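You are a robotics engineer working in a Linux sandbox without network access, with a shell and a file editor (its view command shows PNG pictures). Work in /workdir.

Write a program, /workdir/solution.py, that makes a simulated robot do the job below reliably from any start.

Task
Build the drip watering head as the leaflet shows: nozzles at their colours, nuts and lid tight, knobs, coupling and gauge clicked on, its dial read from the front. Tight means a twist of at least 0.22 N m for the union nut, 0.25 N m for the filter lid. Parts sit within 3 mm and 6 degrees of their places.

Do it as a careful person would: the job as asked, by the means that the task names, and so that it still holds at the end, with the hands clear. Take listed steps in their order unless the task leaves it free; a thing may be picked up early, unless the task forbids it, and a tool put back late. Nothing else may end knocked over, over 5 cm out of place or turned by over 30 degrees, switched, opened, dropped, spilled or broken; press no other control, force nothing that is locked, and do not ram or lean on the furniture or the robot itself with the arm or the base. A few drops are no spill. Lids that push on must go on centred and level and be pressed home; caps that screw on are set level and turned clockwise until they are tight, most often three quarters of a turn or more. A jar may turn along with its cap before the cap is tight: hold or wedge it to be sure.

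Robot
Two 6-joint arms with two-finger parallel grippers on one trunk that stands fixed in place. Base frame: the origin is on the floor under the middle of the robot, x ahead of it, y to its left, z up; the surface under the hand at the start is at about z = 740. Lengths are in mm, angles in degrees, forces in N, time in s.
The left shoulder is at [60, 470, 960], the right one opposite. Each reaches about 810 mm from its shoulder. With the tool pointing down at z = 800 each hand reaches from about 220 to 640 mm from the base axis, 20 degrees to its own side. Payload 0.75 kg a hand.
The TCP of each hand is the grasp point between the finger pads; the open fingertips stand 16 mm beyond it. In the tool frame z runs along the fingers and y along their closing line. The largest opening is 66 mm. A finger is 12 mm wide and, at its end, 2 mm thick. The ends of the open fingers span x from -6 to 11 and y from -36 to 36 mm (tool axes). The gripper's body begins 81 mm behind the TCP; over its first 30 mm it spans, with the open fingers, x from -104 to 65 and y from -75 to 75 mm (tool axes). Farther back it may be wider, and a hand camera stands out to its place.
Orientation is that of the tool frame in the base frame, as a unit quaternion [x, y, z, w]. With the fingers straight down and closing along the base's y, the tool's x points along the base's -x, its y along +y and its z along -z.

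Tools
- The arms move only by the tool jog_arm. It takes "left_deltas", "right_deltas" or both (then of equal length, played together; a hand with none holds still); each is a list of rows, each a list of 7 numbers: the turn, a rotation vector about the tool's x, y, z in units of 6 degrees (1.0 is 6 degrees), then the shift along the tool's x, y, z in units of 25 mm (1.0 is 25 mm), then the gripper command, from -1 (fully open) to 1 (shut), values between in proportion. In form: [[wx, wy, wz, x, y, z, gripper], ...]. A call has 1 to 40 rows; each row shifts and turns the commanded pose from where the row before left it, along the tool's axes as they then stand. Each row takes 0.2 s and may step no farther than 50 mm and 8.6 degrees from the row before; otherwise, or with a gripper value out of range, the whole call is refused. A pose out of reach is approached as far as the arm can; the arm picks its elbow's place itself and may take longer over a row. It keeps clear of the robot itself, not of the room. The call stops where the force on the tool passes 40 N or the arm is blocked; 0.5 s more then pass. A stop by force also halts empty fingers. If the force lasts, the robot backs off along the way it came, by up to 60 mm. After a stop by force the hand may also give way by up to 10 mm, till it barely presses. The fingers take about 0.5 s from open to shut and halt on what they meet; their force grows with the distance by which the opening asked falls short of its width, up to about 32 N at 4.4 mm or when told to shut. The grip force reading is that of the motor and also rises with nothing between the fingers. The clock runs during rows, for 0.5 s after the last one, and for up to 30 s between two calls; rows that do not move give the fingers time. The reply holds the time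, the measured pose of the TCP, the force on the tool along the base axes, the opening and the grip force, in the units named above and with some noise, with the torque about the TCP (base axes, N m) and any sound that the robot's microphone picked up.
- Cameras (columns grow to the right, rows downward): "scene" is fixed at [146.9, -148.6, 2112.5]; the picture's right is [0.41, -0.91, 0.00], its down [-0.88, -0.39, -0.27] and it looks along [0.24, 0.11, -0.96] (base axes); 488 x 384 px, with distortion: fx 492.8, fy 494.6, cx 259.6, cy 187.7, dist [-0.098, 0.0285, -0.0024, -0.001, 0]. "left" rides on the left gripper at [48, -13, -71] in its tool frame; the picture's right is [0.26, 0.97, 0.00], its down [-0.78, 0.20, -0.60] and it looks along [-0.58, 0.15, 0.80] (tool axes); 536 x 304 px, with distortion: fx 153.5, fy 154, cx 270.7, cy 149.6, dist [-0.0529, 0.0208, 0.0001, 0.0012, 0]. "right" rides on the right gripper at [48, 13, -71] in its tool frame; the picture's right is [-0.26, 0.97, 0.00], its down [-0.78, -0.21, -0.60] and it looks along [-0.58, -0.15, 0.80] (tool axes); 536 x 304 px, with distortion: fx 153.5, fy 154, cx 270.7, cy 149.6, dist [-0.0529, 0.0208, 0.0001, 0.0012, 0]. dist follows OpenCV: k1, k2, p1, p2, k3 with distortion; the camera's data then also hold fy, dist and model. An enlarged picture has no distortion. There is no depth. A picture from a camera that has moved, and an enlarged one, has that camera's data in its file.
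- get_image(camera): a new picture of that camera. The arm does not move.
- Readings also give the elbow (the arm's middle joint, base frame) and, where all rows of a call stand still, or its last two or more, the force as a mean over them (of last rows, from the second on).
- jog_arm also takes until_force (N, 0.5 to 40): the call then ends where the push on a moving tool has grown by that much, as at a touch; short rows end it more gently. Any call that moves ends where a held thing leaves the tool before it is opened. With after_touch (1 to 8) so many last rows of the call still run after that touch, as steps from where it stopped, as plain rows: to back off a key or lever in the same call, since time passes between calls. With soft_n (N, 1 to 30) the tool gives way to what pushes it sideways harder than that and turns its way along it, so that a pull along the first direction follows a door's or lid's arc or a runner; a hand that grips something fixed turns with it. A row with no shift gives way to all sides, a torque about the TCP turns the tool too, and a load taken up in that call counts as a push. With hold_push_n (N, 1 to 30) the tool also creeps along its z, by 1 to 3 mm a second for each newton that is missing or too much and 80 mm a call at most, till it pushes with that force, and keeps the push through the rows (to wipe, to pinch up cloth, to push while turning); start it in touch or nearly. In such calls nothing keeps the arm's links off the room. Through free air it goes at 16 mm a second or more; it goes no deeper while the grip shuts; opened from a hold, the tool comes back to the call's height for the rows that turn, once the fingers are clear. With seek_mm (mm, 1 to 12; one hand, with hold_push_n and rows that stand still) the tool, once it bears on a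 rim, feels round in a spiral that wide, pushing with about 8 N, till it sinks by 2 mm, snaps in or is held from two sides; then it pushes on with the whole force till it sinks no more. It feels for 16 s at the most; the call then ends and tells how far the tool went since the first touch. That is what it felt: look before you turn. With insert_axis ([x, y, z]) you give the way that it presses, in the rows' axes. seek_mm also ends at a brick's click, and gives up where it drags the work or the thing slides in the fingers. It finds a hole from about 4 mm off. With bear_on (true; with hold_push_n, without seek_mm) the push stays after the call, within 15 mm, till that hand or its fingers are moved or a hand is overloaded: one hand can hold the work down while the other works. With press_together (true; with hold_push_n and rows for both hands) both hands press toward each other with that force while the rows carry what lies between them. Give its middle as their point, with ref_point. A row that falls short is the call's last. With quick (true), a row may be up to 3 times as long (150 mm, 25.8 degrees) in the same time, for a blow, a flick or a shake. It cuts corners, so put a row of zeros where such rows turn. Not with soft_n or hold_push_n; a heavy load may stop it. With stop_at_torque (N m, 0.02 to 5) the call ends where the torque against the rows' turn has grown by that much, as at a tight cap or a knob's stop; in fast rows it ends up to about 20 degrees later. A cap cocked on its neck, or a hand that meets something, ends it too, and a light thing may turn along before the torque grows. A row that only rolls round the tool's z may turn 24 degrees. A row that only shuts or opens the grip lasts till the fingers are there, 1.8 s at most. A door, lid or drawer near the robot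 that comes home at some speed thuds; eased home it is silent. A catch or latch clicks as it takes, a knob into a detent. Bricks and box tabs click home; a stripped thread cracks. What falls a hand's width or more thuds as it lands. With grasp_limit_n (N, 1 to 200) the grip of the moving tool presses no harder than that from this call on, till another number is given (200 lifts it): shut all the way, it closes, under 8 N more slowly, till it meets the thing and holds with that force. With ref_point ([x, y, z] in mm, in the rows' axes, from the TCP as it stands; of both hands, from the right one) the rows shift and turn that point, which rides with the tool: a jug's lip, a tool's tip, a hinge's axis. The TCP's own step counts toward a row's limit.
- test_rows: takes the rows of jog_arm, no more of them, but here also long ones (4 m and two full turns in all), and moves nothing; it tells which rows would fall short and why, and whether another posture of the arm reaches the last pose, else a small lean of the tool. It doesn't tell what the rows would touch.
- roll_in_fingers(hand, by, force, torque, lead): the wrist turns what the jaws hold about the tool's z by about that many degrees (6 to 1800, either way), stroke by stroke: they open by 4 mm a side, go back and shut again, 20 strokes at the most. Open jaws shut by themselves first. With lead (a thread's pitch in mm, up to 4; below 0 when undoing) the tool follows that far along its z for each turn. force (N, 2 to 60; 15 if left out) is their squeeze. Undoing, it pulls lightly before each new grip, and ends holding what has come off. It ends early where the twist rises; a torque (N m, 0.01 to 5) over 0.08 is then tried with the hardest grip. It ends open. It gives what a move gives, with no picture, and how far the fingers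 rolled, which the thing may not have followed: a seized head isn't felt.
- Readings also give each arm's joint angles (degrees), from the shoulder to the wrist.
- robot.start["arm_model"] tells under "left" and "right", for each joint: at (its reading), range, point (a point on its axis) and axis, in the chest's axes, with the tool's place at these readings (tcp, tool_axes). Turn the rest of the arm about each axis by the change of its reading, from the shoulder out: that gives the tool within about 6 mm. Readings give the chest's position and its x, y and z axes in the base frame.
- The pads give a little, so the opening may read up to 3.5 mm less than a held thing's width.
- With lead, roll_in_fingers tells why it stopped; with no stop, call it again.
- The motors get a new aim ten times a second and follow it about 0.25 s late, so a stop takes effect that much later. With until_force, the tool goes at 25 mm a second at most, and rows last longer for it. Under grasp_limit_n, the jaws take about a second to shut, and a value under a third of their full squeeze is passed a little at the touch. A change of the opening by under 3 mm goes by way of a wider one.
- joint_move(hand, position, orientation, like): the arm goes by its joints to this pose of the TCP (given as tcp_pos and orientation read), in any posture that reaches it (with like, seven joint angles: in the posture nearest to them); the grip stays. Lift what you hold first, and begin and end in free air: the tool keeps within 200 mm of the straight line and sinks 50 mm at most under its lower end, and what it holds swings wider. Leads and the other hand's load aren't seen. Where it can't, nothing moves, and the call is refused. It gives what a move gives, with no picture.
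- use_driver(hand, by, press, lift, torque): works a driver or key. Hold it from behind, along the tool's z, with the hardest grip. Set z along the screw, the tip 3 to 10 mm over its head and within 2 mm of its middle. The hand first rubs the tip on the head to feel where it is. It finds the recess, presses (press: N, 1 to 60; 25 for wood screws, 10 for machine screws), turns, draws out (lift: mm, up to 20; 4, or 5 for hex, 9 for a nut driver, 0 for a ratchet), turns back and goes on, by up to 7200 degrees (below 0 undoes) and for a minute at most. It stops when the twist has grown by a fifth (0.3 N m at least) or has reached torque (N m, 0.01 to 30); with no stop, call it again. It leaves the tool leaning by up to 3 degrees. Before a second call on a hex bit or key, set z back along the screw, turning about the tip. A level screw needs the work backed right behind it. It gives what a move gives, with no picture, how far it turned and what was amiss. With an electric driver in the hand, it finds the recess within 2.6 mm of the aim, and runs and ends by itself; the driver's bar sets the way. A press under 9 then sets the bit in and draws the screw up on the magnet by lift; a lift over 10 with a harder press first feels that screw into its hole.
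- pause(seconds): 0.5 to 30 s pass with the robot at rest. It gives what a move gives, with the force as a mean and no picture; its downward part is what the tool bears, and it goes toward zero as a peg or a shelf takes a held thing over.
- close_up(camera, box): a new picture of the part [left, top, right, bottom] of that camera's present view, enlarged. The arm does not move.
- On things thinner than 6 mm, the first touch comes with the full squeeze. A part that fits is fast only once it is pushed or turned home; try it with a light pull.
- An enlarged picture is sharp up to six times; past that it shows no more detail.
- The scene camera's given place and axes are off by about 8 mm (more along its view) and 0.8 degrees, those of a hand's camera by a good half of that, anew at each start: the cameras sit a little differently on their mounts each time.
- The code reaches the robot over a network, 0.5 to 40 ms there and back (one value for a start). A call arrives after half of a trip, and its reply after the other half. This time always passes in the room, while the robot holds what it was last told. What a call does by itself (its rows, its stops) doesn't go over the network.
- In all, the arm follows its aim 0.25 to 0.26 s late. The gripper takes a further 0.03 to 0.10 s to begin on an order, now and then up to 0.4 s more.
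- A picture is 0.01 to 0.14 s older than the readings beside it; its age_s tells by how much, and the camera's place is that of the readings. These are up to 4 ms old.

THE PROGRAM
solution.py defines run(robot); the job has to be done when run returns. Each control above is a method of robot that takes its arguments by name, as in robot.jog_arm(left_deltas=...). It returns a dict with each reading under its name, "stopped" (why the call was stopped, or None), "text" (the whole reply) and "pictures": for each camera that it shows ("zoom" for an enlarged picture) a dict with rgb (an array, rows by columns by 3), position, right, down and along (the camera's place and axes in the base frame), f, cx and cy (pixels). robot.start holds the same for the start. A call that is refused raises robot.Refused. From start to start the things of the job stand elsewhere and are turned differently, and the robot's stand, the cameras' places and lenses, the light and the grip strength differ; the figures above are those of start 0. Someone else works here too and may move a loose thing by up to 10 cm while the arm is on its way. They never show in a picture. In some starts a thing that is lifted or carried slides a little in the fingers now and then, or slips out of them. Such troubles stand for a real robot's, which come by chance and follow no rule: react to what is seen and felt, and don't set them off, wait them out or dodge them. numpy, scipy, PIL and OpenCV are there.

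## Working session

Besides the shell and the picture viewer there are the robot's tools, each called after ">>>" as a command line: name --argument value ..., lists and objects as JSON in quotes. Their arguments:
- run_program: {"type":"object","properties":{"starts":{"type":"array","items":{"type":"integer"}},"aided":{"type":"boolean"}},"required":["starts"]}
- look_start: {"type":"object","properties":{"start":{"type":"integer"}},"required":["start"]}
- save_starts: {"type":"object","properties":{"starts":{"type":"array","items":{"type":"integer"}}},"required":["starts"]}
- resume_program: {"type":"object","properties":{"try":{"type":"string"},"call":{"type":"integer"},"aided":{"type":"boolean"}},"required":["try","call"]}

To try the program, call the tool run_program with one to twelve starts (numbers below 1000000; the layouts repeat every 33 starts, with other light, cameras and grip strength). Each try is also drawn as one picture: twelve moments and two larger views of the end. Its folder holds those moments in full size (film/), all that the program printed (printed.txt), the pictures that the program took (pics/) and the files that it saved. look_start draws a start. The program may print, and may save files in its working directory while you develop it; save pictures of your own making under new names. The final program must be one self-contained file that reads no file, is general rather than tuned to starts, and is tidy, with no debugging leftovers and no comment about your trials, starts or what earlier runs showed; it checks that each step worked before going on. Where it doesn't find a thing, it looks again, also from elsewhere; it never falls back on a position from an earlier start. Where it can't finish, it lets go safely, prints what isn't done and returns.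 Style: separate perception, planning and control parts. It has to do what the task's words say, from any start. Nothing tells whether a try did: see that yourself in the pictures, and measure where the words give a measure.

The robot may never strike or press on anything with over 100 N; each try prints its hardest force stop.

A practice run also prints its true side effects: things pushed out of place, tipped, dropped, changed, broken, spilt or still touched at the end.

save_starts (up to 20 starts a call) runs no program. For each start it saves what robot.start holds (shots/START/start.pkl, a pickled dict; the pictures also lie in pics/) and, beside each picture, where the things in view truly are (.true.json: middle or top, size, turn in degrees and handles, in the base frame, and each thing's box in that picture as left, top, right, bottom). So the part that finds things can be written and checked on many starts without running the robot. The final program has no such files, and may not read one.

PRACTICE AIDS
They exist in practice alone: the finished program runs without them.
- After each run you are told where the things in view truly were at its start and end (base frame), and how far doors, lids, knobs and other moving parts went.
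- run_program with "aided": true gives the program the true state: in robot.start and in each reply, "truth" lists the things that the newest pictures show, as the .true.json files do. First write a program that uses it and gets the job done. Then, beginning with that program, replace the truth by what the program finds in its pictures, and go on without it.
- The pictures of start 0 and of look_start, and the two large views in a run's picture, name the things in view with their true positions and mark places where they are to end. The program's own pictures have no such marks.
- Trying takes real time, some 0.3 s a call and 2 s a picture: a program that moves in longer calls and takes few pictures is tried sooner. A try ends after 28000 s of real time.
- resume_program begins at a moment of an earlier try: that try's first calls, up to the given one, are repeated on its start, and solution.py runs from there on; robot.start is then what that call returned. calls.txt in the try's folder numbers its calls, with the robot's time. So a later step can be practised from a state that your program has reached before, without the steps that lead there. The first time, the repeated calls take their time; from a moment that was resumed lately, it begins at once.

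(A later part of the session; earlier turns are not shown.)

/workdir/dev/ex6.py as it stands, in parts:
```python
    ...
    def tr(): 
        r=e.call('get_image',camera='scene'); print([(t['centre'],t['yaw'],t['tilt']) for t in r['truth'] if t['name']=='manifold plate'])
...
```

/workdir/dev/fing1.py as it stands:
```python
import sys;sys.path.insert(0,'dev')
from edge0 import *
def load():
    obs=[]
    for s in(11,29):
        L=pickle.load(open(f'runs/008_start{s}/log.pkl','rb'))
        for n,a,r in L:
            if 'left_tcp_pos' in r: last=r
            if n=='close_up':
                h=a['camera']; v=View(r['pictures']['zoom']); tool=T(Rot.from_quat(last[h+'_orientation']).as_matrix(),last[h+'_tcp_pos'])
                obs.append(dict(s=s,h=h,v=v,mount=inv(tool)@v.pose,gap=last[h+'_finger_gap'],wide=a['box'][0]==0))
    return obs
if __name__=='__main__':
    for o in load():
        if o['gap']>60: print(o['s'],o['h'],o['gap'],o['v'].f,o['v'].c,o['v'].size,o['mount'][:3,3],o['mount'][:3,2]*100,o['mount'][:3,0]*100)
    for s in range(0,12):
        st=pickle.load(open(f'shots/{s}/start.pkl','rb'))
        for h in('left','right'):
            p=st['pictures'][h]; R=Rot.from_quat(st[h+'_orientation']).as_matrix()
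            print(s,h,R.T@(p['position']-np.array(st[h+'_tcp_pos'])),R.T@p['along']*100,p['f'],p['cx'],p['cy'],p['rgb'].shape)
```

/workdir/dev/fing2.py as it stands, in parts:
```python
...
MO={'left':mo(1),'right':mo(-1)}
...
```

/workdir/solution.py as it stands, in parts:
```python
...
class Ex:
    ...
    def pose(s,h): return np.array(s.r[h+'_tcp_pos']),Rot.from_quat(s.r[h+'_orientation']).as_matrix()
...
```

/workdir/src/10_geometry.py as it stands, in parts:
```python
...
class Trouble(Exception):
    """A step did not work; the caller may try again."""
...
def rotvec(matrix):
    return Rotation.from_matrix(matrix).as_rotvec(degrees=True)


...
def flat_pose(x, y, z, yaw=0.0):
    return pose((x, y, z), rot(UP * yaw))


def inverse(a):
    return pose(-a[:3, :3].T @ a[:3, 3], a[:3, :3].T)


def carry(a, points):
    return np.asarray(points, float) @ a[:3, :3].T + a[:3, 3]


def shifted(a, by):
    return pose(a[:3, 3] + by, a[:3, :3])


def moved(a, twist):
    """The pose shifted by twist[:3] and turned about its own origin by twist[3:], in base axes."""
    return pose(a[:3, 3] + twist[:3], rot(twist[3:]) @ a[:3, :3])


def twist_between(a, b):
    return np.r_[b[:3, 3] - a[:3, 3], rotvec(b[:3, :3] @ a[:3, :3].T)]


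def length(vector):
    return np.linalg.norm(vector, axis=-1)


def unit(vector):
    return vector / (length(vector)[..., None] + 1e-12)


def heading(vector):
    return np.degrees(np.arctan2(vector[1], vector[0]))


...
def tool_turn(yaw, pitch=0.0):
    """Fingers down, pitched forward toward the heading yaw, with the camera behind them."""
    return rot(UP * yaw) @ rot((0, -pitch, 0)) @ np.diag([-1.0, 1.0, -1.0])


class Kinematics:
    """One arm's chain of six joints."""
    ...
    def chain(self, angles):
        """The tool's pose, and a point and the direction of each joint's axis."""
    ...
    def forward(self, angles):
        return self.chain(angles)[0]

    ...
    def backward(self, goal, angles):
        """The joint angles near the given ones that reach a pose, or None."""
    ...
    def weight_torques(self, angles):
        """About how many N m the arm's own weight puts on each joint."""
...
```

```bash
cd /workdir; cat > src/20_models.py <<'EOF'


# ======================================================================================
# Models: the shapes of the hand, the plate and the parts
# ======================================================================================

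TABLE = 740.0
BOARD = TABLE + 8.0


class Shape:
    """The edges that a thing shows in a picture, and the cylinders that it fills."""

    def __init__(self):
        self.circles, self.walls, self.pipes, self.lines, self.cylinders = [], [], [], [], []

    def add_post(self, x, y, sections, circles):
        """An upright round thing: sections are (radius, z, radius, z), circles (radius, z)."""
        for r0, z0, r1, z1 in sections:
            self.walls.append((x, y, r0, z0, r1, z1))
            self.cylinders.append((x, y, z0, x, y, z1, min(r0, r1)))
        self.circles += [(x, y, z, r) for r, z in circles]

    def add_pipe(self, a, b, radius):
        self.pipes.append((np.array(a, float), np.array(b, float), radius))
        self.cylinders.append((*a, *b, radius))

    def add_lines(self, *corners):
        self.lines += [(np.array(a, float), np.array(b, float)) for a, b in zip(corners, corners[1:])]

    def solids(self, at):
        """Rows of (one end, other end, radius) in the base frame."""
        c = np.array(self.cylinders, float).reshape(-1, 7)
        return np.c_[carry(at, c[:, :3]), carry(at, c[:, 3:6]), c[:, 6]]

    def edges(self, eye, step):
        """Points on the edges as seen from the eye, and the edges' directions there."""
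        points, directions, lines = [], [], list(self.lines)
        for x, y, z, r in self.circles:
            a = np.linspace(0, 2 * np.pi, max(12, int(2 * np.pi * r / step)), endpoint=False)
            points.append(np.stack([x + r * np.cos(a), y + r * np.sin(a), z + 0 * a], 1))
            directions.append(np.stack([-np.sin(a), np.cos(a), 0 * a], 1))
        for x, y, r0, z0, r1, z1 in self.walls:
            to_eye = eye - (x, y, z0)
            cosine = (r0 + to_eye[2] * (r1 - r0) / (z1 - z0)) / (np.hypot(*to_eye[:2]) + 1e-9)
            for side in (-1, 1) if abs(cosine) < 1 else ():
                a = np.arctan2(to_eye[1], to_eye[0]) + side * np.arccos(cosine)
                out = np.array([np.cos(a), np.sin(a), 0])
                lines.append((r0 * out + (x, y, z0), r1 * out + (x, y, z1)))
        for a, b, r in self.pipes:
            axis = unit(b - a)
            to_eye = eye - a - axis * ((eye - a) @ axis)
            cosine = min(r / length(to_eye), 1)
            for side in (-1, 1):
                out = cosine * unit(to_eye) + side * np.sqrt(1 - cosine ** 2) * np.cross(axis, unit(to_eye))
                lines.append((a + r * out, b + r * out))
        for a, b in lines:
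            count = max(1, int(length(b - a) / step))
            points.append(a + ((np.arange(count) + 0.5) / count)[:, None] * (b - a))
            directions.append(np.tile(unit(b - a), (count, 1)))
        return np.vstack(points), np.vstack(directions)


# One finger in tool axes, with y counted outward from half the opening: z, x from, x to, y from, y to.
FINGER = [(16, -1.2, 8.5, 0, 2.1), (-30, -17.6, 18, 4.4, 21.7), (-47, -23, 26.5, 6, 26), (-81, -26, 26, 7, 28)]
FINGERTIP = np.array([3.6, 0.0, 16.0])
FINGER_CORNERS = np.array([[(x, y, z) for x in (x0, x1) for y in (y0, y1)] for z, x0, x1, y0, y1 in FINGER])
FINGER_PLANES = [np.unique(ConvexHull(np.vstack(pair)).equations.round(5), axis=0)
                 for pair in zip(FINGER_CORNERS, FINGER_CORNERS[1:])]


def finger_shape(gap):
    """The straight outlines of the open fingertips, in tool axes."""
    shape = Shape()
    for side in (-1, 1):
        for line in ([(0.0, -0.08, 16), (7.3, -0.08, 16)], [(-1.87, 0.1, 14.2), (-14.05, 3.44, -20)],
                     [(8.92, 2.91, 14.08), (13.45, 12.32, -8)]):
            shape.add_lines(*[(x, side * (gap / 2 + y), z) for x, y, z in line])
    return shape


# The plate's frame lies on the table under its middle, with the labels toward -y.
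PLATE_SIZE = np.array([119.4, 99.5, 15.0])
COLUMNS = {"red": -78.0, "blue": 0.0, "yellow": 78.0}
LABEL_ROW, OUTLET_ROW, VALVE_ROW, REAR_ROW = -86.8, -58.3, 1.7, 65.7


def plate_shape():
    shape, (w, d, top), pipe = Shape(), PLATE_SIZE, 27.35
    for x in COLUMNS.values():
        shape.add_post(x, OUTLET_ROW, [(13.0, top, 13.0, 46.3), (13.25, 46.3, 13.25, 56.4)],
                       [(13.0, top), (13.25, 46.3), (13.25, 56.4), (10.65, 56.4)])
        shape.add_post(x, VALVE_ROW, [(14.95, top, 14.95, 47.25), (3.5, 47.25, 3.5, 58.1)],
                       [(14.95, top), (14.95, 47.25), (3.5, 47.25), (3.5, 58.1)])
        shape.add_pipe((x, OUTLET_ROW, pipe), (x, VALVE_ROW, pipe), 9.0)
        shape.add_lines((x + 27.8, -96.3, top), (x + 27.8, -77.2, top), (x - 27.8, -77.2, top), (x - 27.8, -96.3, top))
    for x, body, shoulder, stud, end in ((-78, 15.65, 45.55, 7.3, 63.6), (78, 13.6, 45.45, 4.4, 57.6)):
        shape.add_post(x, REAR_ROW, [(body, top, body, shoulder), (stud, shoulder, stud, end)],
                       [(body, top), (body, shoulder), (stud, shoulder), (stud, end)])
    shape.add_post(0, REAR_ROW, [(28.8, top, 28.8, 61.4), (23.65, 61.4, 23.65, 78.4)],
                   [(28.8, top), (28.8, 61.4), (23.65, 78.4), (20.55, 78.4)])
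    for y in (VALVE_ROW, REAR_ROW):
        shape.add_pipe((-78, y, pipe), (78, y, pipe), 11.05)
    shape.add_pipe((0, VALVE_ROW, pipe), (0, REAR_ROW, pipe), 11.05)
    shape.add_lines(*[(x * w, y * d, top - 0.5) for x, y in ((-1, -1), (1, -1), (1, 1), (-1, 1), (-1, -1))])
    return shape


PLATE = plate_shape()
EOF
cat > src/30_vision.py <<'EOF'


# ======================================================================================
# Perception: pictures
# ======================================================================================

NO_SOLIDS = np.zeros((0, 7))


def hidden_by(solids, eye, points, margin):
    """Which points lie behind one of the cylinders, each grown by the margin."""
    axis = solids[:, 3:6] - solids[:, :3]
    height, axis, origin, rays = length(axis), unit(axis), eye - solids[:, :3], points - eye
    level, climb = (origin * axis).sum(1), rays @ axis.T
    a = (rays ** 2).sum(1)[:, None] - climb ** 2 + 1e-9
    b = rays @ origin.T - climb * level
    c = (origin ** 2).sum(1) - level ** 2 - (solids[:, 6] + margin) ** 2
    root = np.sqrt(np.maximum(b * b - a * c, 0))
    climb = np.where(abs(climb) < 1e-6, 1e-6, climb)
    ends = (-margin - level) / climb, (height + margin - level) / climb
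    enter, leave = np.maximum((-b - root) / a, np.minimum(*ends)), np.minimum((-b + root) / a, np.maximum(*ends))
    return ((enter < leave) & (enter < 1) & (leave > 0)).any(1)


class View:
    """An undistorted picture, with the pose of its camera and of the hand that carries it."""

    def __init__(self, picture, camera, tool=None, gap=0.0):
        self.rgb = picture["rgb"]
        self.size = np.array(self.rgb.shape[1::-1])
        self.focal, self.centre = picture["f"], np.array([picture["cx"], picture["cy"]])
        self.camera, self.tool, self.gap = camera, tool, gap
        self.smooth = cv2.GaussianBlur(self.rgb.astype(np.float32), (0, 0), 0.9)
        self.grain = float(np.percentile(length(np.diff(self.smooth[::3], axis=1)), 30))
        self.maps = {}

    @property
    def eye(self):
        return self.camera[:3, 3]

    def local(self, points):
        return (points - self.eye) @ self.camera[:3, :3]

    def pixels(self, points):
        local = self.local(points)
        return local[..., :2] / np.maximum(local[..., 2:], 1) * self.focal + self.centre

    def on_level(self, pixels, z):
        """Where the rays through the pixels meet a level plane."""
        flat = (pixels - self.centre) / self.focal
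        rays = np.concatenate([flat, np.ones_like(flat[..., :1])], -1) @ self.camera[:3, :3].T
        return self.eye + rays * (z - self.eye[2]) / np.minimum(rays[..., 2:], -1e-3)

    def scale(self, point):
        """Pixels per mm at a point."""
        return self.focal / max(self.local(point)[2], 30)

    def behind_fingers(self, points, margin=0.7):
        hidden = np.zeros(len(points), bool)
        if self.tool is None:
            return hidden
        local = carry(inverse(self.tool), np.vstack([self.eye, points]))
        for side, planes in itertools.product((-1, 1), FINGER_PLANES):
            outside = (local * (1, side, 1) - (0, self.gap / 2, 0)) @ planes[:, :3].T + planes[:, 3] - margin
            slope = outside[1:] - outside[0]
            crossing = -outside[0] / np.where(abs(slope) < 1e-9, 1e-9, slope)
            hidden |= np.where(slope < 0, crossing, 0).max(1) < np.where(slope >= 0, crossing, 1).min(1).clip(max=1)
        return hidden

    def shows(self, points, own=NO_SOLIDS, others=NO_SOLIDS):
        pixels = self.pixels(points)
        shown = (self.local(points)[:, 2] > 10) & (pixels > 3).all(1) & (pixels < self.size - 4).all(1)
        shown[shown] = ~hidden_by(own, self.eye, points[shown], -0.35)
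        shown[shown] = ~(hidden_by(others, self.eye, points[shown], 0.7) | self.behind_fingers(points[shown]))
        return shown

    def outline(self, shape, at, others=NO_SOLIDS, spacing=5.0):
        """The visible edge points of a shape (in its own frame), their pixels and their normals."""
        points, directions = shape.edges(carry(inverse(at), self.eye), spacing / self.scale(at[:3, 3]))
        shown = self.shows(carry(at, points), shape.solids(at), others)
        points, directions = points[shown], directions[shown]
        pixels = self.pixels(carry(at, points))
        along = unit(self.pixels(carry(at, points + 0.1 * directions)) - pixels)
        return points, pixels, along[:, ::-1] * (1, -1)

    def sample(self, pixels):
        pixels = pixels.astype(np.float32)
        return cv2.remap(self.smooth, pixels[..., 0], pixels[..., 1], cv2.INTER_LINEAR, borderMode=cv2.BORDER_REPLICATE)

    def edges_across(self, pixels, normals, reach):
        """Along each normal: the offsets of the picture's edges, and their strengths from 0 to 1."""
        offsets, along = np.arange(-reach - 2, reach + 3), normals[:, None, ::-1] * (1, -1)
        line = pixels[:, None] + offsets[:, None] * normals[:, None]
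        before, middle, after = (self.sample(line + k * along) for k in (-1.5, 0, 1.5))
        profile = (before + middle + after) / 3
        slope = length(profile[:, 2:] - profile[:, :-2]) / 2
        left, top, right = slope[:, :-2], slope[:, 1:-1], slope[:, 2:]
        crosswise = length(after - before)[:, 2:-2] / 3
        floor = 1.2 + 1.5 * self.grain
        peak = (top >= left) & (top > right) & (top > floor) & (top > 1.3 * crosswise)
        where = offsets[2:-2] + np.where(peak, 0.5 * (left - right) / np.minimum(left - 2 * top + right, -1e-6), 0)
        return where, np.where(peak, top / (top + 2 * floor), 0)

    def direction_maps(self, shrink):
        """How much each pixel of the shrunken picture looks like an edge of each of 8 directions."""
        if shrink not in self.maps:
            small = cv2.resize(self.smooth, None, fx=1 / shrink, fy=1 / shrink, interpolation=cv2.INTER_AREA)
            gx, gy = cv2.Sobel(small, -1, 1, 0) / 8, cv2.Sobel(small, -1, 0, 1) / 8
            xx, xy, yy = (gx * gx).sum(2), (gx * gy).sum(2), (gy * gy).sum(2)
            strength = np.sqrt(xx + yy) / (np.sqrt(xx + yy) + 12)
            maps = []
            for a in np.arange(8) * np.pi / 8:
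                share = (xx * np.cos(a) ** 2 + xy * np.sin(2 * a) + yy * np.sin(a) ** 2) / (xx + yy + 1e-3)
                maps.append(cv2.GaussianBlur((share ** 3 - 0.3) * strength, (0, 0), 0.8))
            self.maps[shrink] = np.array(maps, np.float32)
        return self.maps[shrink]


@dataclass
class Fit:
    pose: np.ndarray
    score: float = 0.0      # the share of the visible outline that lies on edges of the picture
    points: int = 0


def slide(view, shape, at, reach, grain, others=NO_SOLIDS):
    """Slides a shape level, by up to the reach, to where its outline fits best; gives the pose and a score."""
    scale = view.scale(at[:3, 3])
    shrink = int(max(1, round(grain * scale)))
    _, pixels, normals = view.outline(shape, at, others, spacing=2.5 * shrink)
    if len(pixels) < 8:
        return at, 0.0
    span = int(reach * scale / shrink) + 1
    maps = np.pad(view.direction_maps(shrink), ((0, 0), (span, span + 1), (span, span + 1)))
    windows = np.lib.stride_tricks.sliding_window_view(maps, (2 * span + 1, 2 * span + 1), axis=(1, 2))
    cells = ((pixels + 0.5) / shrink).astype(int)
    bins = np.round(np.arctan2(normals[:, 1], normals[:, 0]) / np.pi * 8).astype(int) % 8
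    scores = windows[bins, cells[:, 1], cells[:, 0]].mean(0)
    step = (np.array(np.unravel_index(scores.argmax(), scores.shape))[::-1] - span) * shrink
    here, there = view.on_level(np.array([pixels.mean(0), pixels.mean(0) + step]), at[2, 3] + 10)
    return shifted(at, there - here), float(scores.max())


def fit_edges(view, shape, start, spread, capture, others=NO_SOLIDS, prior=None, worth=15):
    """Moves a shape till its outline lies on the picture's edges, which may be `capture` mm away.

    `spread` tells how far the pose may be from the prior one (by default the start), as a twist.
    `worth` is the number of independent measurements that the whole outline is good for.
    """
    at, prior = start, start if prior is None else prior
    scale, stiffness = view.scale(start[:3, 3]), np.diag(1 / np.square(spread))
    fine = max(0.8, 0.15 * scale)
    rounds = int(np.log(max(capture * scale / fine, 1)) / np.log(1.5)) + 2
    for width in np.geomspace(max(capture * scale, fine), fine, rounds):
        points, pixels, normals = view.outline(shape, at, others)
        if len(points) < 10:
            return Fit(start)
        where, strength = view.edges_across(pixels, normals, int(2.5 * width) + 1)
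        for _ in range(4):
            world = carry(at, points)
            offset = ((view.pixels(world) - pixels) * normals).sum(1)
            weights = strength * np.exp(-0.5 * ((where - offset[:, None]) / width) ** 2)
            total = weights.sum(1)
            error = (weights * where).sum(1) / (total + 1e-9) - offset
            trust = total / (total + 0.2) * min(1, worth / len(points)) / (0.5 * width) ** 2
            local = view.local(world)
            pull = np.c_[normals, -(normals * local[:, :2]).sum(1) / local[:, 2]] * view.focal / local[:, 2:]
            pull = pull @ view.camera[:3, :3].T
            jacobian = np.c_[pull, np.radians(np.cross(world - at[:3, 3], pull))]
            at = moved(at, np.linalg.solve(jacobian.T @ (jacobian * trust[:, None]) + stiffness,
                                           jacobian.T @ (trust * error) + stiffness @ twist_between(at, prior)))
    near = (strength > 0) & (abs(where - offset[:, None]) < max(1.2, 0.35 * scale))
    return Fit(at, float(near.any(1).mean()), len(points))
EOF
cat > src/40_calibration.py <<'EOF'


# ======================================================================================
# Perception: where the hands, their cameras and the plate truly are
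# ======================================================================================

def picture_pose(picture):
    axes = np.column_stack([picture["right"], picture["down"], picture["along"]])
    return pose(picture["position"], Rotation.from_matrix(axes).as_matrix())


def read_pose(reply, hand):
    return pose(reply[hand + "_tcp_pos"], Rotation.from_quat(reply[hand + "_orientation"]).as_matrix())


class Calibration:
    """Learns from sightings of the plate how far each arm lies from its readings.

    For each arm it keeps the joints' zero errors, their give under the arm's weight, and a turn of
    the camera about the fingertips.
    """

    SPREAD = np.array([2.0, 2.0, 2.0, 4.0, 2.5, 4.0] + [0.02, 0.15, 0.5, 0.7, 0.7, 0.02] + [0.35] * 3)
    NOISE = np.array([0.35] * 3 + [0.1] * 3)

    def __init__(self, start):
        chest = np.array(start["chest position"])
        self.arms = {h: Kinematics(start["arm_model"][h], chest) for h in HANDS}
        self.mounts = {h: inverse(read_pose(start, h)) @ picture_pose(start["pictures"][h]) for h in HANDS}
        self.errors = {h: np.zeros(len(self.SPREAD)) for h in HANDS}
        self.plates = []        # x, y and yaw of each place where the plate has stood
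        self.sightings = []     # hand, readings, weight torques, plate as seen from the camera, index of the place

    def joint_errors(self, hand, angles):
        return self.errors[hand][:6] + self.errors[hand][6:12] * self.arms[hand].weight_torques(angles)

    def mount(self, hand):
        return moved(pose(FINGERTIP), np.r_[0, 0, 0, self.errors[hand][12:]]) @ pose(-FINGERTIP) @ self.mounts[hand]

    @property
    def plate(self):
        x, y, yaw = self.plates[-1]
        return flat_pose(x, y, TABLE, yaw)

    def plate_moved_to(self, at):
        self.plates.append(np.array([at[0, 3], at[1, 3], heading(at[:3, 0])]))

    def add_sighting(self, hand, angles, seen):
        self.sightings.append((hand, angles, self.arms[hand].weight_torques(angles), seen, len(self.plates) - 1))
        for _ in range(3):
            self.refine()

    def refine(self):
        """One step of robust least squares over all sightings."""
        n = len(self.SPREAD)
        stiffness = np.r_[np.tile(self.SPREAD ** -2, 2), np.full(3 * len(self.plates), 1e-4)]
        normal = np.diag(stiffness)
        pull = -stiffness * np.r_[self.errors["left"], self.errors["right"], np.zeros(3 * len(self.plates))]
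        for hand, angles, torques, seen, place in self.sightings:
            errors, (x, y, yaw) = self.errors[hand], self.plates[place]
            tool, joints = self.arms[hand].jacobian(angles + errors[:6] + errors[6:12] * torques, FINGERTIP)
            implied = flat_pose(x, y, TABLE, yaw) @ inverse(self.mount(hand) @ seen)
            miss = twist_between(tool @ pose(FINGERTIP), implied @ pose(FINGERTIP)) / self.NOISE
            jacobian, first = np.zeros((6, len(stiffness))), n * HANDS.index(hand)
            jacobian[:, first:first + 12] = np.c_[joints, joints * torques]
            jacobian[3:, first + 12:first + n] = tool[:3, :3]
            first = 2 * n + 3 * place
            jacobian[:2, first:first + 2] = -np.eye(2)
            jacobian[:, first + 2] = -np.r_[np.radians(np.cross(UP, carry(tool, FINGERTIP) - (x, y, 0))), UP]
            jacobian /= self.NOISE[:, None]
            trust = max(0.02, 1 / (1 + miss @ miss / 25))
            normal += trust * jacobian.T @ jacobian
            pull += trust * jacobian.T @ miss
        step = np.linalg.solve(normal, pull)
        for k, hand in enumerate(HANDS):
            self.errors[hand] += step[k * n:k * n + n]
        self.plates = list(self.plates + step[2 * n:].reshape(-1, 3))


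def find_mount(picture, mount, gap):
    """Where the camera sits on the hand, from its picture of the open fingertips."""
    shape, view = finger_shape(gap), View(picture, inverse(pose(FINGERTIP)) @ mount)
    shape.lines = [(a - FINGERTIP, b - FINGERTIP) for a, b in shape.lines]
    fits = []
    for depth in (-7, 0, 7):
        start, _ = slide(view, shape, pose(depth * unit(view.eye)), 16, 0.8)
        fits.append(fit_edges(view, shape, start, [8, 8, 8, 0.4, 0.4, 0.4], 1.5, prior=pose(), worth=40))
    best = max(fits, key=lambda fit: fit.score)
    return pose(FINGERTIP) @ inverse(best.pose) @ view.camera, best.score
EOF
cat > src/60_control.py <<'EOF'


# ======================================================================================
# Control
# ======================================================================================

class Arm:
    """Moves one hand to true poses, allowing for the give and the friction of its joints."""

    FRICTION = np.array([0.09, 0.68, 0.25, 0.09, 0.1, 0.1])     # degrees by which a joint trails its command
    SCATTER = np.array([0.07, 0.07, 0.08, 0.06, 0.06, 0.06])    # degrees by which a small step may miss
    STIFFNESS = np.array([0.75, 4.6, 4.0, 0.18, 0.65, 0.18])    # N m per degree

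    def __init__(self, body, hand):
        self.body, self.hand, self.chain = body, hand, body.calibration.arms[hand]
        self.grip = -1.0
        self.read(body.robot.start)
        self.forget_command()

    def read(self, reply):
        """Takes the readings; the pose is told more finely than the joint angles, so both are used."""
        angles = np.array(reply[self.hand + "_joint angles"])[Kinematics.JOINTS]
        tool, jacobian = self.chain.jacobian(angles)
        noise = np.array([0.1] * 3 + [0.06] * 3)
        jacobian, miss = jacobian / noise[:, None], twist_between(tool, read_pose(reply, self.hand)) / noise
        self.angles = angles + np.linalg.solve(jacobian.T @ jacobian + np.eye(6) / 0.04 ** 2, jacobian.T @ miss)
        self.gap = reply[self.hand + "_finger_gap"]
        self.squeeze = reply[self.hand + "_grasp_force"]
        self.force = np.array(reply[self.hand + "_wrist_force"])
        self.torque = np.array(reply[self.hand + "_torque"])

    def forget_command(self):
        self.command, self.lead, self.way = self.angles.copy(), np.array([0, -0.35, 0, 0, 0, 0]), np.zeros(6)

    @property
    def true_angles(self):
        return self.angles + self.body.calibration.joint_errors(self.hand, self.angles)

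    @property
    def tool(self):
        return self.chain.forward(self.true_angles)

    @property
    def camera(self):
        return self.tool @ self.body.calibration.mount(self.hand)

    def row(self, command):
        step = inverse(self.chain.forward(self.command)) @ self.chain.forward(command)
        self.command = command
        return [*(rotvec(step[:3, :3]) / 6), *(step[:3, 3] / 25), self.grip]

    def still(self, count):
        return [[0.0] * 6 + [self.grip]] * count

    def rows_through(self, goals):
        """Rows that take the tool through true poses."""
        rows, true, last = [], self.true_angles, self.angles
        for goal in goals:
            true = self.chain.backward(goal, true)
            if true is None:
                raise Trouble(f"the {self.hand} hand cannot reach {goal[:3, 3].round()}")
            angles = true - self.body.calibration.joint_errors(self.hand, true)
            self.way = np.where(abs(angles - last) > 0.01, np.sign(angles - last), self.way)
            rows.append(self.row(angles + self.lead + self.way * self.FRICTION))
            last = angles
        return rows

    def path(self, goals, pace=30.0):
        """Poses on straight lines through the goals, at most `pace` mm apart, with a soft start and end."""
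        corners = [self.tool] + list(goals)
        twists = [twist_between(a, b) for a, b in zip(corners, corners[1:])]
        marks = np.r_[0, np.cumsum([max(length(t[:3]) / pace, length(t[3:]) / 6, 1e-6) for t in twists])]
        count = int(marks[-1]) + 1 + 2 * (marks[-1] > 0.3)
        speeds = np.minimum(np.minimum(np.arange(count) + 1.5, count - np.arange(count) - 0.3), 3)
        if speeds.max() * marks[-1] > 1.15 * speeds.sum():
            speeds = np.insert(speeds, count // 2, speeds.max())
        poses = []
        for mark in np.cumsum(speeds) / speeds.sum() * marks[-1]:
            k = min(np.searchsorted(marks, mark), len(twists)) - 1
            poses.append(moved(corners[k], twists[k] * (mark - marks[k]) / (marks[k + 1] - marks[k])))
        return poses

    def learn_lead(self):
        """A joint that has just moved trails its command by its friction; the rest is the lead that it needs."""
        self.lead = np.where(self.way != 0, self.command - self.angles - self.way * self.FRICTION, self.lead)

    def move(self, *goals, pace=30.0):
        reply = self.body.play({self: self.rows_through(self.path(goals, pace))})
        self.learn_lead()
        return reply

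    def nudge(self, goal, point, slack):
        """One small step of those joints that help to bring a point of the tool to its place in the goal.

        `slack` is the twist by which it may miss. Returns False where no step is worth making.
        """
        tool, jacobian = self.chain.jacobian(self.true_angles, point)
        jacobian = jacobian / np.array(slack)[:, None]
        miss = twist_between(tool @ pose(point), goal @ pose(point)) / slack
        risk = ((jacobian * self.SCATTER) ** 2).sum(0)
        best, step = miss @ miss - 1, None
        for use in itertools.product((0, 1), repeat=6):
            part = jacobian * use
            trial = np.linalg.solve(part.T @ part + np.eye(6) * 1e-3, part.T @ miss)
            cost = length(miss - part @ trial) ** 2 + 0.5 * risk @ use
            if cost < best:
                best, step = cost, trial
        if step is None:
            return False
        self.way = np.sign(step)
        count = int(np.abs(step).max() / 0.8) + 1
        self.body.play({self: [self.row(self.angles + step * k / count + self.lead + self.way * self.FRICTION)
                               for k in range(1, count + 1)]})
        self.learn_lead()
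        return True

    def settle(self, goal, point=FINGERTIP, slack=(0.2, 0.2, 0.5, 0.5, 0.5, 1.0), tries=10):
        """Brings the tool to a pose near by; gives the twist that is left."""
        for _ in range(tries):
            if not self.nudge(goal, point, slack):
                break
        return twist_between(self.tool @ pose(point), goal @ pose(point))

    def open_to(self, gap, **options):
        self.grip = float(np.clip(1 - gap / 33, -1, 1))
        return self.body.play({self: self.still(1)}, **options)

    def picture(self, box):
        box = [int(round(side)) for side in box]
        return self.body.robot.close_up(camera=self.hand, box=box)["pictures"]["zoom"]

    def look(self, points, border=6):
        """An enlarged view of the hand's camera that takes in the points."""
        camera, lens = self.camera, self.body.robot.start["pictures"][self.hand]
        local = carry(inverse(camera), points)
        flat = (local[:, :2] / np.maximum(local[:, 2:], 1)).clip(-2, 2)
        r2, (k1, k2) = (flat ** 2).sum(1, keepdims=True).clip(max=4), lens["dist"][:2]
        pixels = flat * (1 + k1 * r2 + k2 * r2 ** 2) * lens["f"] + (lens["cx"], lens["cy"])
        size = np.array(lens["rgb"].shape[1::-1])
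        low, high = (pixels.min(0) - border).clip(0, size), (pixels.max(0) + border).clip(0, size)
        half = size / 2 * np.clip(((high - low) / size).max(), 1 / 6, 1)
        middle = ((low + high) / 2).clip(half, size - half)
        return View(self.picture([*(middle - half), *(middle + half)]), camera, self.tool, self.gap)


class Body:
    """The robot: both arms and what is known of them."""

    def __init__(self, robot):
        self.robot, self.calibration = robot, Calibration(robot.start)
        self.arms = {hand: Arm(self, hand) for hand in HANDS}

    def call(self, name, **arguments):
        try:
            reply = getattr(self.robot, name)(**arguments)
        except self.robot.Refused as refusal:
            for arm in self.arms.values():
                arm.forget_command()
            raise Trouble(f"{name} was refused: {refusal}") from refusal
        for arm in self.arms.values():
            arm.read(reply)
        return reply

    def play(self, rows, **options):
        """Plays rows for one arm or both; a stop is a trouble."""
        count = max(map(len, rows.values()))
        rows = {arm: some + arm.still(count - len(some)) for arm, some in rows.items()}
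        for first in range(0, count, 40):
            deltas = {arm.hand + "_deltas": np.array(some[first:first + 40]).tolist() for arm, some in rows.items()}
            reply = self.call("jog_arm", **deltas, **options)
            if reply["stopped"]:
                for arm in rows:
                    arm.forget_command()
                raise Trouble(reply["stopped"])
        return reply

    def move(self, goals, pace=30.0):
        """Moves several arms at once, each through its own goals."""
        self.play({arm: arm.rows_through(arm.path(some, pace)) for arm, some in goals.items()})
        for arm in goals:
            arm.learn_lead()
EOF
cat > build.sh <<'EOF'
#!/bin/bash
cd /workdir; cat src/*.py > dev/lib.py; cat dev/lib.py "$@" > solution.py; python3 -m py_compile solution.py && wc -l solution.py
EOF
chmod +x build.sh; ./build.sh
cat > dev/dbg.py <<'EOF'


# ---------------- development helpers
import pickle, time, os
np.set_printoptions(precision=2, suppress=True, linewidth=200)
def draw(view, shape, at, others=NO_SOLIDS, im=None, col=(0,255,0), sc=1.5):
    if im is None: im=cv2.resize(np.ascontiguousarray(view.rgb[:,:,::-1]),None,fx=sc,fy=sc,interpolation=cv2.INTER_CUBIC)
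    for p in view.outline(shape,at,others,3)[1]: cv2.circle(im,tuple(np.round(((p+.5)*sc-.5)*16).astype(int)),9,col,-1,cv2.LINE_AA,4)
    return im
def sheet(ims,cols,name):
    h=max(i.shape[0] for i in ims);w=max(i.shape[1] for i in ims)
    ims=[cv2.copyMakeBorder(i,0,h-i.shape[0],0,w-i.shape[1],0) for i in ims]
    while len(ims)%cols: ims.append(ims[0]*0)
    cv2.imwrite(name,np.vstack([np.hstack(ims[i:i+cols]) for i in range(0,len(ims),cols)]))
def label(im,text):
    cv2.putText(im,text,(3,14),0,.5,(0,0,0),3); cv2.putText(im,text,(3,14),0,.5,(0,255,255),1); return im
def pack(v,**k):
    return dict(png=cv2.imencode('.png',v.rgb)[1],f=v.focal,cx=v.centre[0],cy=v.centre[1],camera=v.camera,tool=v.tool,gap=v.gap,**k)
def unpack(d): return View(dict(d,rgb=cv2.imdecode(d['png'],1)),d['camera'],d['tool'],d['gap'])
EOF
cat > dev/tmp.py <<'EOF'
import sys;sys.path.insert(0,'dev')
exec(open('dev/lib.py').read()); exec(open('dev/dbg.py').read())
from fing2 import MO,mount
MM=pickle.load(open('dev/mounts.pkl','rb'))
for s in(11,29):
    L=pickle.load(open(f'runs/008_start{s}/log.pkl','rb')); c=Calibration(L[0][2])
    for n,a,r in L:
        if 'left_tcp_pos' in r: last=r
        if n=='close_up' and a['box'][0] and last['left_finger_gap']>45:
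            h=a['camera']; t=time.time(); M,q=find_mount(r['pictures']['zoom'],c.mounts[h],last[h+'_finger_gap']); M0=mount(dict(h=h),MM[s,h])
            print(s,h,q,twist_between(pose(FINGERTIP),M@inverse(M0)@pose(FINGERTIP)),time.time()-t)
for s in(11,44,29):
    L=pickle.load(open(f'runs/007_start{s}/log.pkl','rb')); c=Calibration(L[0][2])
    if s!=44:
        for h in HANDS: c.mounts[h]=mount(dict(h=h),MM[s,h])
    t=[t for t in L[0][2]['truth'] if t['name']=='manifold plate'][0]; W=flat_pose(*t['centre'][:2],740,t['yaw']); c.plate_moved_to(W)
    class B: calibration=c; robot=type('r',(),dict(start=L[0][2]))
    A={h:Arm(B,h) for h in HANDS}; ims=[]
    if s==44: continue
    for n,a,r in L:
        if n=='jog_arm':
            for h in HANDS: A[h].read(r)
        if n!='close_up': continue
        h=a['camera']; arm=A[h]; v=View(r['pictures']['zoom'],arm.camera,arm.tool,arm.gap); t=time.time()
        X=c.plate
        if sum(o[0]==h for o in c.sightings)<3: X=max((slide(v,PLATE,moved(X,np.r_[0,0,0,0,0,a]),40,2.5) for a in(-6,-3,0,3,6)),key=lambda x:x[1])[0]
        f=fit_edges(v,PLATE,X,[30,30,20,5,5,8],5,worth=60); t1=time.time()-t
        print(s,h,'%.2f %d'%(f.score,f.points),twist_between(c.plate,f.pose),'%.2f'%t1,'%.2f'%v.grain)
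        if f.score>.5: c.add_sighting(h,arm.angles,inverse(v.camera)@f.pose)
    print(c.errors,c.plates,time.time()-t-t1)
EOF
export OMP_NUM_THREADS=1 OPENBLAS_NUM_THREADS=1; python3 dev/tmp.py 2>&1 | awk 'NR<22 || (NR>30 && NR<38) || NR>44' | head -80
```

```text
702 solution.py
11 left 0.0 [2317.42 3623.19  964.46   -0.02   -0.27    0.08] 0.009680747985839844
11 right 0.0 [ 428.64 5988.48 1445.94    0.21    0.04   -0.02] 0.007907629013061523
11 left 0.0 [1682.23 3790.44  477.42   -0.02   -0.27    0.08] 0.007595539093017578
11 right 0.0 [ 634.24 2688.12  961.82    0.21    0.04   -0.02] 0.00754857063293457
29 left 0.0 [ 845.86 3164.05  -11.78    0.1     0.2    -0.25] 0.007671833038330078
29 right 0.0 [-3148.85  1689.25 -1940.07     0.3     -0.01    -0.2 ] 0.006887912750244141
29 left 0.0 [ 211.27 3332.37 -499.89    0.1     0.2    -0.25] 0.006865024566650391
29 right 0.0 [-3780.    1522.17 -2423.2      0.3     -0.01    -0.2 ] 0.006911754608154297
11 left 0.86 610 [-5.12  4.46 -1.83  1.56 -0.17 -4.78] 0.07 0.77
11 left 0.83 543 [ 6.13  1.83 -0.34 -0.1   0.09  0.09] 0.06 0.69
11 left 0.86 740 [ 0.01 -0.01  0.21 -0.12  0.09 -0.  ] 0.07 1.32
11 left 0.85 765 [-0.02 -0.26  0.34 -0.06 -0.13  0.03] 0.05 1.21
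11 left 0.87 764 [-0.14 -0.25  0.12 -0.05 -0.09  0.05] 0.05 1.23
11 left 0.86 766 [-0.12 -0.42  0.16 -0.05 -0.06 -0.01] 0.05 1.28
11 left 0.85 754 [-0.04 -0.    0.17 -0.01 -0.03  0.06] 0.05 1.24
11 left 0.86 772 [-0.06 -0.2   0.13 -0.02 -0.02  0.06] 0.05 1.26
11 left 0.85 578 [ 0.12  0.62  0.28 -0.02  0.06 -0.07] 0.03 0.89
11 left 0.86 673 [-0.61 -0.14  0.46  0.23  0.11  0.  ] 0.04 0.62
11 left 0.89 753 [ 0.57  0.47 -0.71  0.08 -0.04  0.11] 0.04 0.82
11 left 0.85 675 [ 0.08 -0.05  0.59 -0.07  0.1  -0.05] 0.04 1.06
11 left 0.83 531 [-0.17 -0.15 -0.77 -0.04  0.    0.01] 0.03 0.75
11 left 0.87 659 [ 0.06  0.82 -1.01  0.12 -0.01 -0.01] 0.04 0.74
11 left 0.81 569 [-0.27 -0.53  0.54 -0.09 -0.01 -0.08] 0.04 1.01
11 left 0.83 610 [ 0.02 -0.23  0.15 -0.14  0.12 -0.03] 0.04 1.36
11 left 0.86 680 [-0.59 -0.32  0.29 -0.16 -0.04  0.  ] 0.04 0.96
11 left 0.85 678 [-0.22 -0.13  0.48 -0.16 -0.09 -0.03] 0.04 0.95
11 left 0.86 683 [-0.2  -0.44  0.48 -0.14 -0.06 -0.06] 0.04 0.97
11 left 0.86 680 [-0.24 -0.39  0.3  -0.13 -0.01 -0.09] 0.04 0.95
11 left 0.83 556 [-0.09  0.45  0.2   0.21  0.1   0.01] 0.07 0.55
11 left 0.79 480 [-0.68  0.87  0.73 -0.26  0.45 -0.23] 0.07 0.52
11 left 0.59 474 [ -2.94 -31.51 -25.07 -15.95 -13.68  13.61] 0.09 0.56
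11 right 0.86 557 [-0.64 -4.   -7.54 -2.51 -1.11  3.79] 0.07 1.22
11 right 0.82 730 [ 0.15 -0.37  0.18 -0.05  0.01 -0.01] 0.08 1.09
11 right 0.85 795 [-0.12  1.12 -0.07 -0.02  0.1  -0.01] 0.07 1.27
11 right 0.84 704 [ 0.13  0.49 -0.45  0.08 -0.    0.15] 0.04 1.31
11 right 0.86 696 [ 0.55  0.32  0.04  0.09 -0.03  0.04] 0.05 1.32
11 right 0.84 701 [ 0.09  0.63 -0.07  0.05  0.07  0.  ] 0.05 1.35
11 right 0.87 698 [ 0.21  0.21  0.02  0.05  0.01 -0.  ] 0.04 1.33
11 right 0.84 684 [ 0.14  0.44 -0.11  0.11 -0.05  0.01] 0.04 1.34
11 right 0.89 726 [ 0.63  0.41  0.69  0.05 -0.05 -0.09] 0.05 1.27
11 right 0.85 699 [ 0.12  0.37  0.09 -0.06  0.04 -0.08] 0.04 1.32
11 right 0.84 659 [-1.14 -1.51  0.09 -0.1   0.14  0.06] 0.05 1.07
11 right 0.85 768 [ 0.18  0.15  0.25 -0.05 -0.16 -0.05] 0.05 1.12
11 right 0.88 593 [-0.81  0.5   0.92  0.06  0.16 -0.02] 0.05 0.98
11 right 0.86 791 [ 0.22  0.02 -0.32 -0.09  0.01 -0.11] 0.04 1.51
11 right 0.87 789 [-0.29 -0.38 -1.08 -0.11 -0.06 -0.12] 0.04 1.16
11 right 0.88 781 [-0.33 -0.23 -0.61 -0.1  -0.04 -0.07] 0.04 1.18
11 right 0.88 790 [ 0.1   0.05 -0.39 -0.04 -0.11 -0.02] 0.05 1.18
11 right 0.89 785 [-0.36 -0.29 -0.36 -0.09 -0.07 -0.  ] 0.05 1.23
11 right 0.86 817 [ 0.06 -0.25 -0.35 -0.07 -0.03 -0.04] 0.05 1.15
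11 right 0.88 687 [-0.03  0.09  0.13 -0.01 -0.03 -0.01] 0.04 1.21
11 right 0.86 815 [ 0.2  -0.09 -0.17 -0.06  0.01  0.02] 0.06 1.37
11 right 0.86 671 [0.24 0.28 0.25 0.03 0.09 0.12] 0.05 1.02
11 right 0.86 778 [-0.16  0.01 -0.44 -0.05  0.05 -0.05] 0.05 1.42
11 right 0.88 684 [ 0.09  0.16  0.26 -0.01  0.01 -0.05] 0.04 1.24
11 right 0.85 921 [ 0.15  0.02 -0.28 -0.04  0.15 -0.07] 0.06 1.26
11 right 0.84 497 [ 0.47 -0.02 -0.27  0.18 -0.13  0.07] 0.04 1.17
11 right 0.84 513 [ 0.36 -0.02 -0.25  0.12 -0.18  0.06] 0.04 1.16
11 right 0.83 501 [ 0.36  0.11 -0.23  0.16 -0.08  0.04] 0.04 1.15
11 right 0.85 504 [ 0.35  0.23 -0.49  0.12 -0.14  0.06] 0.04 1.14
11 right 0.83 519 [ 0.25  0.25 -0.3   0.09  0.    0.04] 0.04 1.16
11 right 0.86 684 [ 0.07 -0.1  -0.35 -0.05  0.04 -0.02] 0.05 1.44
11 right 0.85 595 [0.01 0.32 0.4  0.01 0.01 0.02] 0.05 1.17
11 right 0.86 782 [ 0.01 -0.16 -0.53 -0.17 -0.01 -0.1 ] 0.05 1.53
11 right 0.85 822 [-0.14  0.02  0.02 -0.02  0.01  0.02] 0.05 1.10
{'left': array([-0.75, -0.22, -0.14,  1.43, -1.2 ,  3.73,  0.  , -0.  ,  0.19, -0.21,  0.21,  0.  , -0.09,  0.01, -0.01]), 'right': array([-0.55, -0.05, -0.3 ,  1.9 , -1.34,  2.16,  0.  , -0.04,  0.19, -0.48, -0.18,  0.  , -0.05, -0.02, -0.05])} [array([397.77, 100.74, -93.56])] 0.0653994083404541
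29 left 0.85 561 [-1.92 -5.08  6.92 -3.58  4.57  7.14] 0.07 0.75
29 left 0.83 592 [ 1.27  0.84 -0.04  0.14 -0.16 -0.04] 0.07 0.80
29 left 0.86 553 [-0.54 -0.54  0.62 -0.07  0.01  0.05] 0.08 0.64
29 left 0.86 707 [-0.13 -0.36  0.88 -0.12 -0.16  0.05] 0.04 1.06
29 left 0.84 716 [ 0.18  0.09  0.31 -0.05 -0.06  0.05] 0.05 1.05
29 left 0.86 692 [ 0.44 -0.03  0.16 -0.1  -0.14  0.07] 0.05 1.11
29 left 0.86 697 [ 0.32  0.04  0.16 -0.09 -0.05  0.07] 0.05 1.07
29 left 0.84 737 [ 0.04 -0.21  0.21 -0.02  0.02  0.11] 0.05 1.18
29 left 0.84 622 [-0.27 -0.37 -0.83 -0.01  0.13  0.02] 0.05 0.69
29 left 0.84 705 [-0.1   0.17  0.02  0.02  0.06  0.  ] 0.05 0.83
29 left 0.86 697 [ 0.05  0.13  0.57 -0.03 -0.07  0.04] 0.05 1.13
29 left 0.85 892 [-0.92  0.14 -0.3   0.03  0.14 -0.07] 0.06 1.20
29 left 0.83 706 [-0.27 -0.77  0.6  -0.15 -0.01 -0.12] 0.05 0.82
29 left 0.81 708 [ 0.01 -0.14  0.43  0.04 -0.1   0.07] 0.04 1.11
```

```bash
cd /workdir; python3 - <<'EOF'
p='src/40_calibration.py'; s=open(p).read()
a=s.index('def find_mount')
s=s[:a]+'''def find_mount(picture, mount, gap):
    """Where the camera sits on the hand, from its picture of the open fingertips."""
    shape, tips = finger_shape(gap), pose(turn=tool_turn(0))
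    shape.lines = [(a - FINGERTIP, b - FINGERTIP) for a, b in shape.lines]
    view, fits = View(picture, tips @ pose(-FINGERTIP) @ mount), []
    for depth in (-7, 0, 7):
        start, _ = slide(view, shape, shifted(tips, depth * unit(view.eye)), 16, 0.8)
        fits.append(fit_edges(view, shape, start, [8, 8, 8, 0.4, 0.4, 0.4], 1.5, prior=tips, worth=40))
    best = max(fits, key=lambda fit: fit.score)
    return pose(FINGERTIP) @ inverse(best.pose) @ view.camera, best.score
'''
open(p,'w').write(s)
EOF
cat > dev/ex7.py <<'EOF'
def azim(arm,p): return heading(np.asarray(p)-arm.chain.shoulder)
def viewpoint(arm,target,distance,pitch,yaw=None,off=10):
    R=tool_turn(azim(arm,target) if yaw is None else yaw,pitch); m=arm.body.calibration.mount(arm.hand)[:3,3]
    sight=unit(np.r_[-np.tan(np.radians(off))*unit(m[:2]),1]); return pose(np.asarray(target)-R@(m+distance*sight),R)
def box(c,r,z0,z1): return np.array([(c[0]+a*r,c[1]+b*r,z) for a,b in((1,0),(-1,0),(0,1),(0,-1),(.7,.7),(.7,-.7),(-.7,.7),(-.7,-.7)) for z in(z0,z1)])
def park(arm):
    s=np.sign(arm.chain.shoulder[1]); return pose((300,s*400,980),tool_turn(-s*15))
def calibrate(b,W):
    c=b.calibration; c.plate_moved_to(W)
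    b.move({a:[park(a)] for a in b.arms.values()})
    for h,arm in b.arms.items():
        M,q=find_mount(arm.picture([170,80,370,200]),c.mounts[h],arm.gap); print(h,'mount',q,M[:3,3]-c.mounts[h][:3,3]); c.mounts[h]=M
        for i,(d,pitch,dy) in enumerate(((380,25,0),(300,20,-30),(280,30,25),(260,12,0))):
            p=c.plate[:3,3]+(0,0,30)
            try: arm.move(viewpoint(arm,p,d,pitch,azim(arm,p)+dy,14))
            except Trouble as t: print(t); arm.forget_command(); continue
            v=arm.look(box(p,130,755,800)); X=c.plate
            if i<2: X=max((slide(v,PLATE,moved(X,np.r_[0,0,0,0,0,a]),50,2.5) for a in(-9,-6,-3,0,3,6,9)),key=lambda x:x[1])[0]
            f=fit_edges(v,PLATE,X,[30,30,20,5,5,8],7,worth=60); print(h,'%.2f %d'%(f.score,f.points),twist_between(c.plate,f.pose))
            if f.score>.72: c.add_sighting(h,arm.angles,inverse(v.camera)@f.pose)
        arm.move(park(arm))
    print(c.errors,c.plates)
EOF
cat > dev/ex7r.py <<'EOF'
def run(robot):
    b=Body(robot); t0=time.time(); tr=lambda n:[t for t in truth if t['name']==n]
    b.move({a:[park(a)] for a in b.arms.values()}); truth=robot.get_image(camera='scene')['truth']+robot.start['truth']
    t=tr('manifold plate')[0]; calibrate(b,flat_pose(*t['centre'][:2],740,t['yaw'])); print('real',time.time()-t0)
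    out=[]; rng=np.random.default_rng(0); lid=np.array(tr('filter lid')[0]['centre'])
    jobs=[('left',n,np.array(min(tr(n),key=lambda t:t['centre'][0]-t['centre'][1])['centre']),r) for n,r in(('rubber seal',22),('red nozzle',28),('union nut',30),('valve knob',26))]
    jobs+=[('right',n,np.array(tr(n)[0]['centre']),r) for n,r in(('filter gasket',42),('filter lid',42),('filter screen',36))]+[('right','coupling',lid+(0,-95,10),42),('right','gauge',lid+(88,-45,0),45)]
    for h,n,p,r in jobs:
        arm=b.arms[h]
        if n=='filter gasket': b.arms['left'].move(shifted(b.arms['left'].tool,(0,0,60)),park(b.arms['left']))
        far=length((p-arm.chain.shoulder)[:2])
        for d,pitch,dy,off in((190,max(5,(far-540)/3),0,22),(190,max(25,(far-520)/3),-35,24),(200,45,20,24)):
            g=viewpoint(arm,p,d,pitch,azim(arm,p)+dy,off)
            if g[2,3]<835: g=viewpoint(arm,p,d+(835-g[2,3])/np.cos(np.radians(pitch+off)),pitch,azim(arm,p)+dy,off)
            try: arm.move(shifted(g,(0,0,30)),g) if dy==0 else arm.move(g)
            except Trouble as t: print(n,t); arm.forget_command(); continue
            e0=twist_between(arm.tool,g); v=arm.look(box(p,r,748,2*p[2]-748+10)); out.append(pack(v,name=n,p=p))
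            if dy==0:
                for k in range(2):
                    g=shifted(g,np.r_[rng.normal(0,2,2),-5]); errs=[]
                    for i in range(10):
                        if not arm.nudge(g,FINGERTIP,(0.2,0.2,0.5,.5,.5,1)): break
                        e=twist_between(arm.tool@pose(FINGERTIP),g@pose(FINGERTIP)); errs.append('%.1f/%.1f'%(length(e[:2]),e[2]))
                    print(n,e0,' '.join(errs),e[3:])
        arm.move(shifted(arm.tool,(0,0,60)))
    pickle.dump(out,open('views.pkl','wb')); print('real',time.time()-t0)
EOF
./build.sh dev/dbg.py dev/ex7.py dev/ex7r.py; export OMP_NUM_THREADS=1 OPENBLAS_NUM_THREADS=1; python3 dev/tmp.py 2>&1 | head -8
```

```text
769 solution.py
11 left 0.9805825242718447 [ 0.03 -0.02 -0.11 -0.01 -0.08 -0.  ] 0.04113149642944336
11 right 0.9615384615384616 [ 0.06  0.02 -0.14  0.05 -0.01  0.02] 0.04011821746826172
11 left 0.9622641509433962 [-0.11  0.05  0.26 -0.02 -0.02 -0.02] 0.04316854476928711
11 right 0.9711538461538461 [-0.09 -0.02  0.27  0.05  0.06  0.05] 0.04114079475402832
29 left 0.99 [-0.06  0.02  0.11  0.02  0.01  0.01] 0.03972029685974121
29 right 1.0 [-0.09 -0.01  0.11  0.03 -0.06  0.01] 0.038763999938964844
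29 left 0.96 [ 0.14 -0.04 -0.25  0.03  0.08 -0.  ] 0.042620182037353516
29 right 0.9797979797979798 [ 0.1   0.02 -0.16  0.04  0.04  0.02] 0.03796076774597168
```

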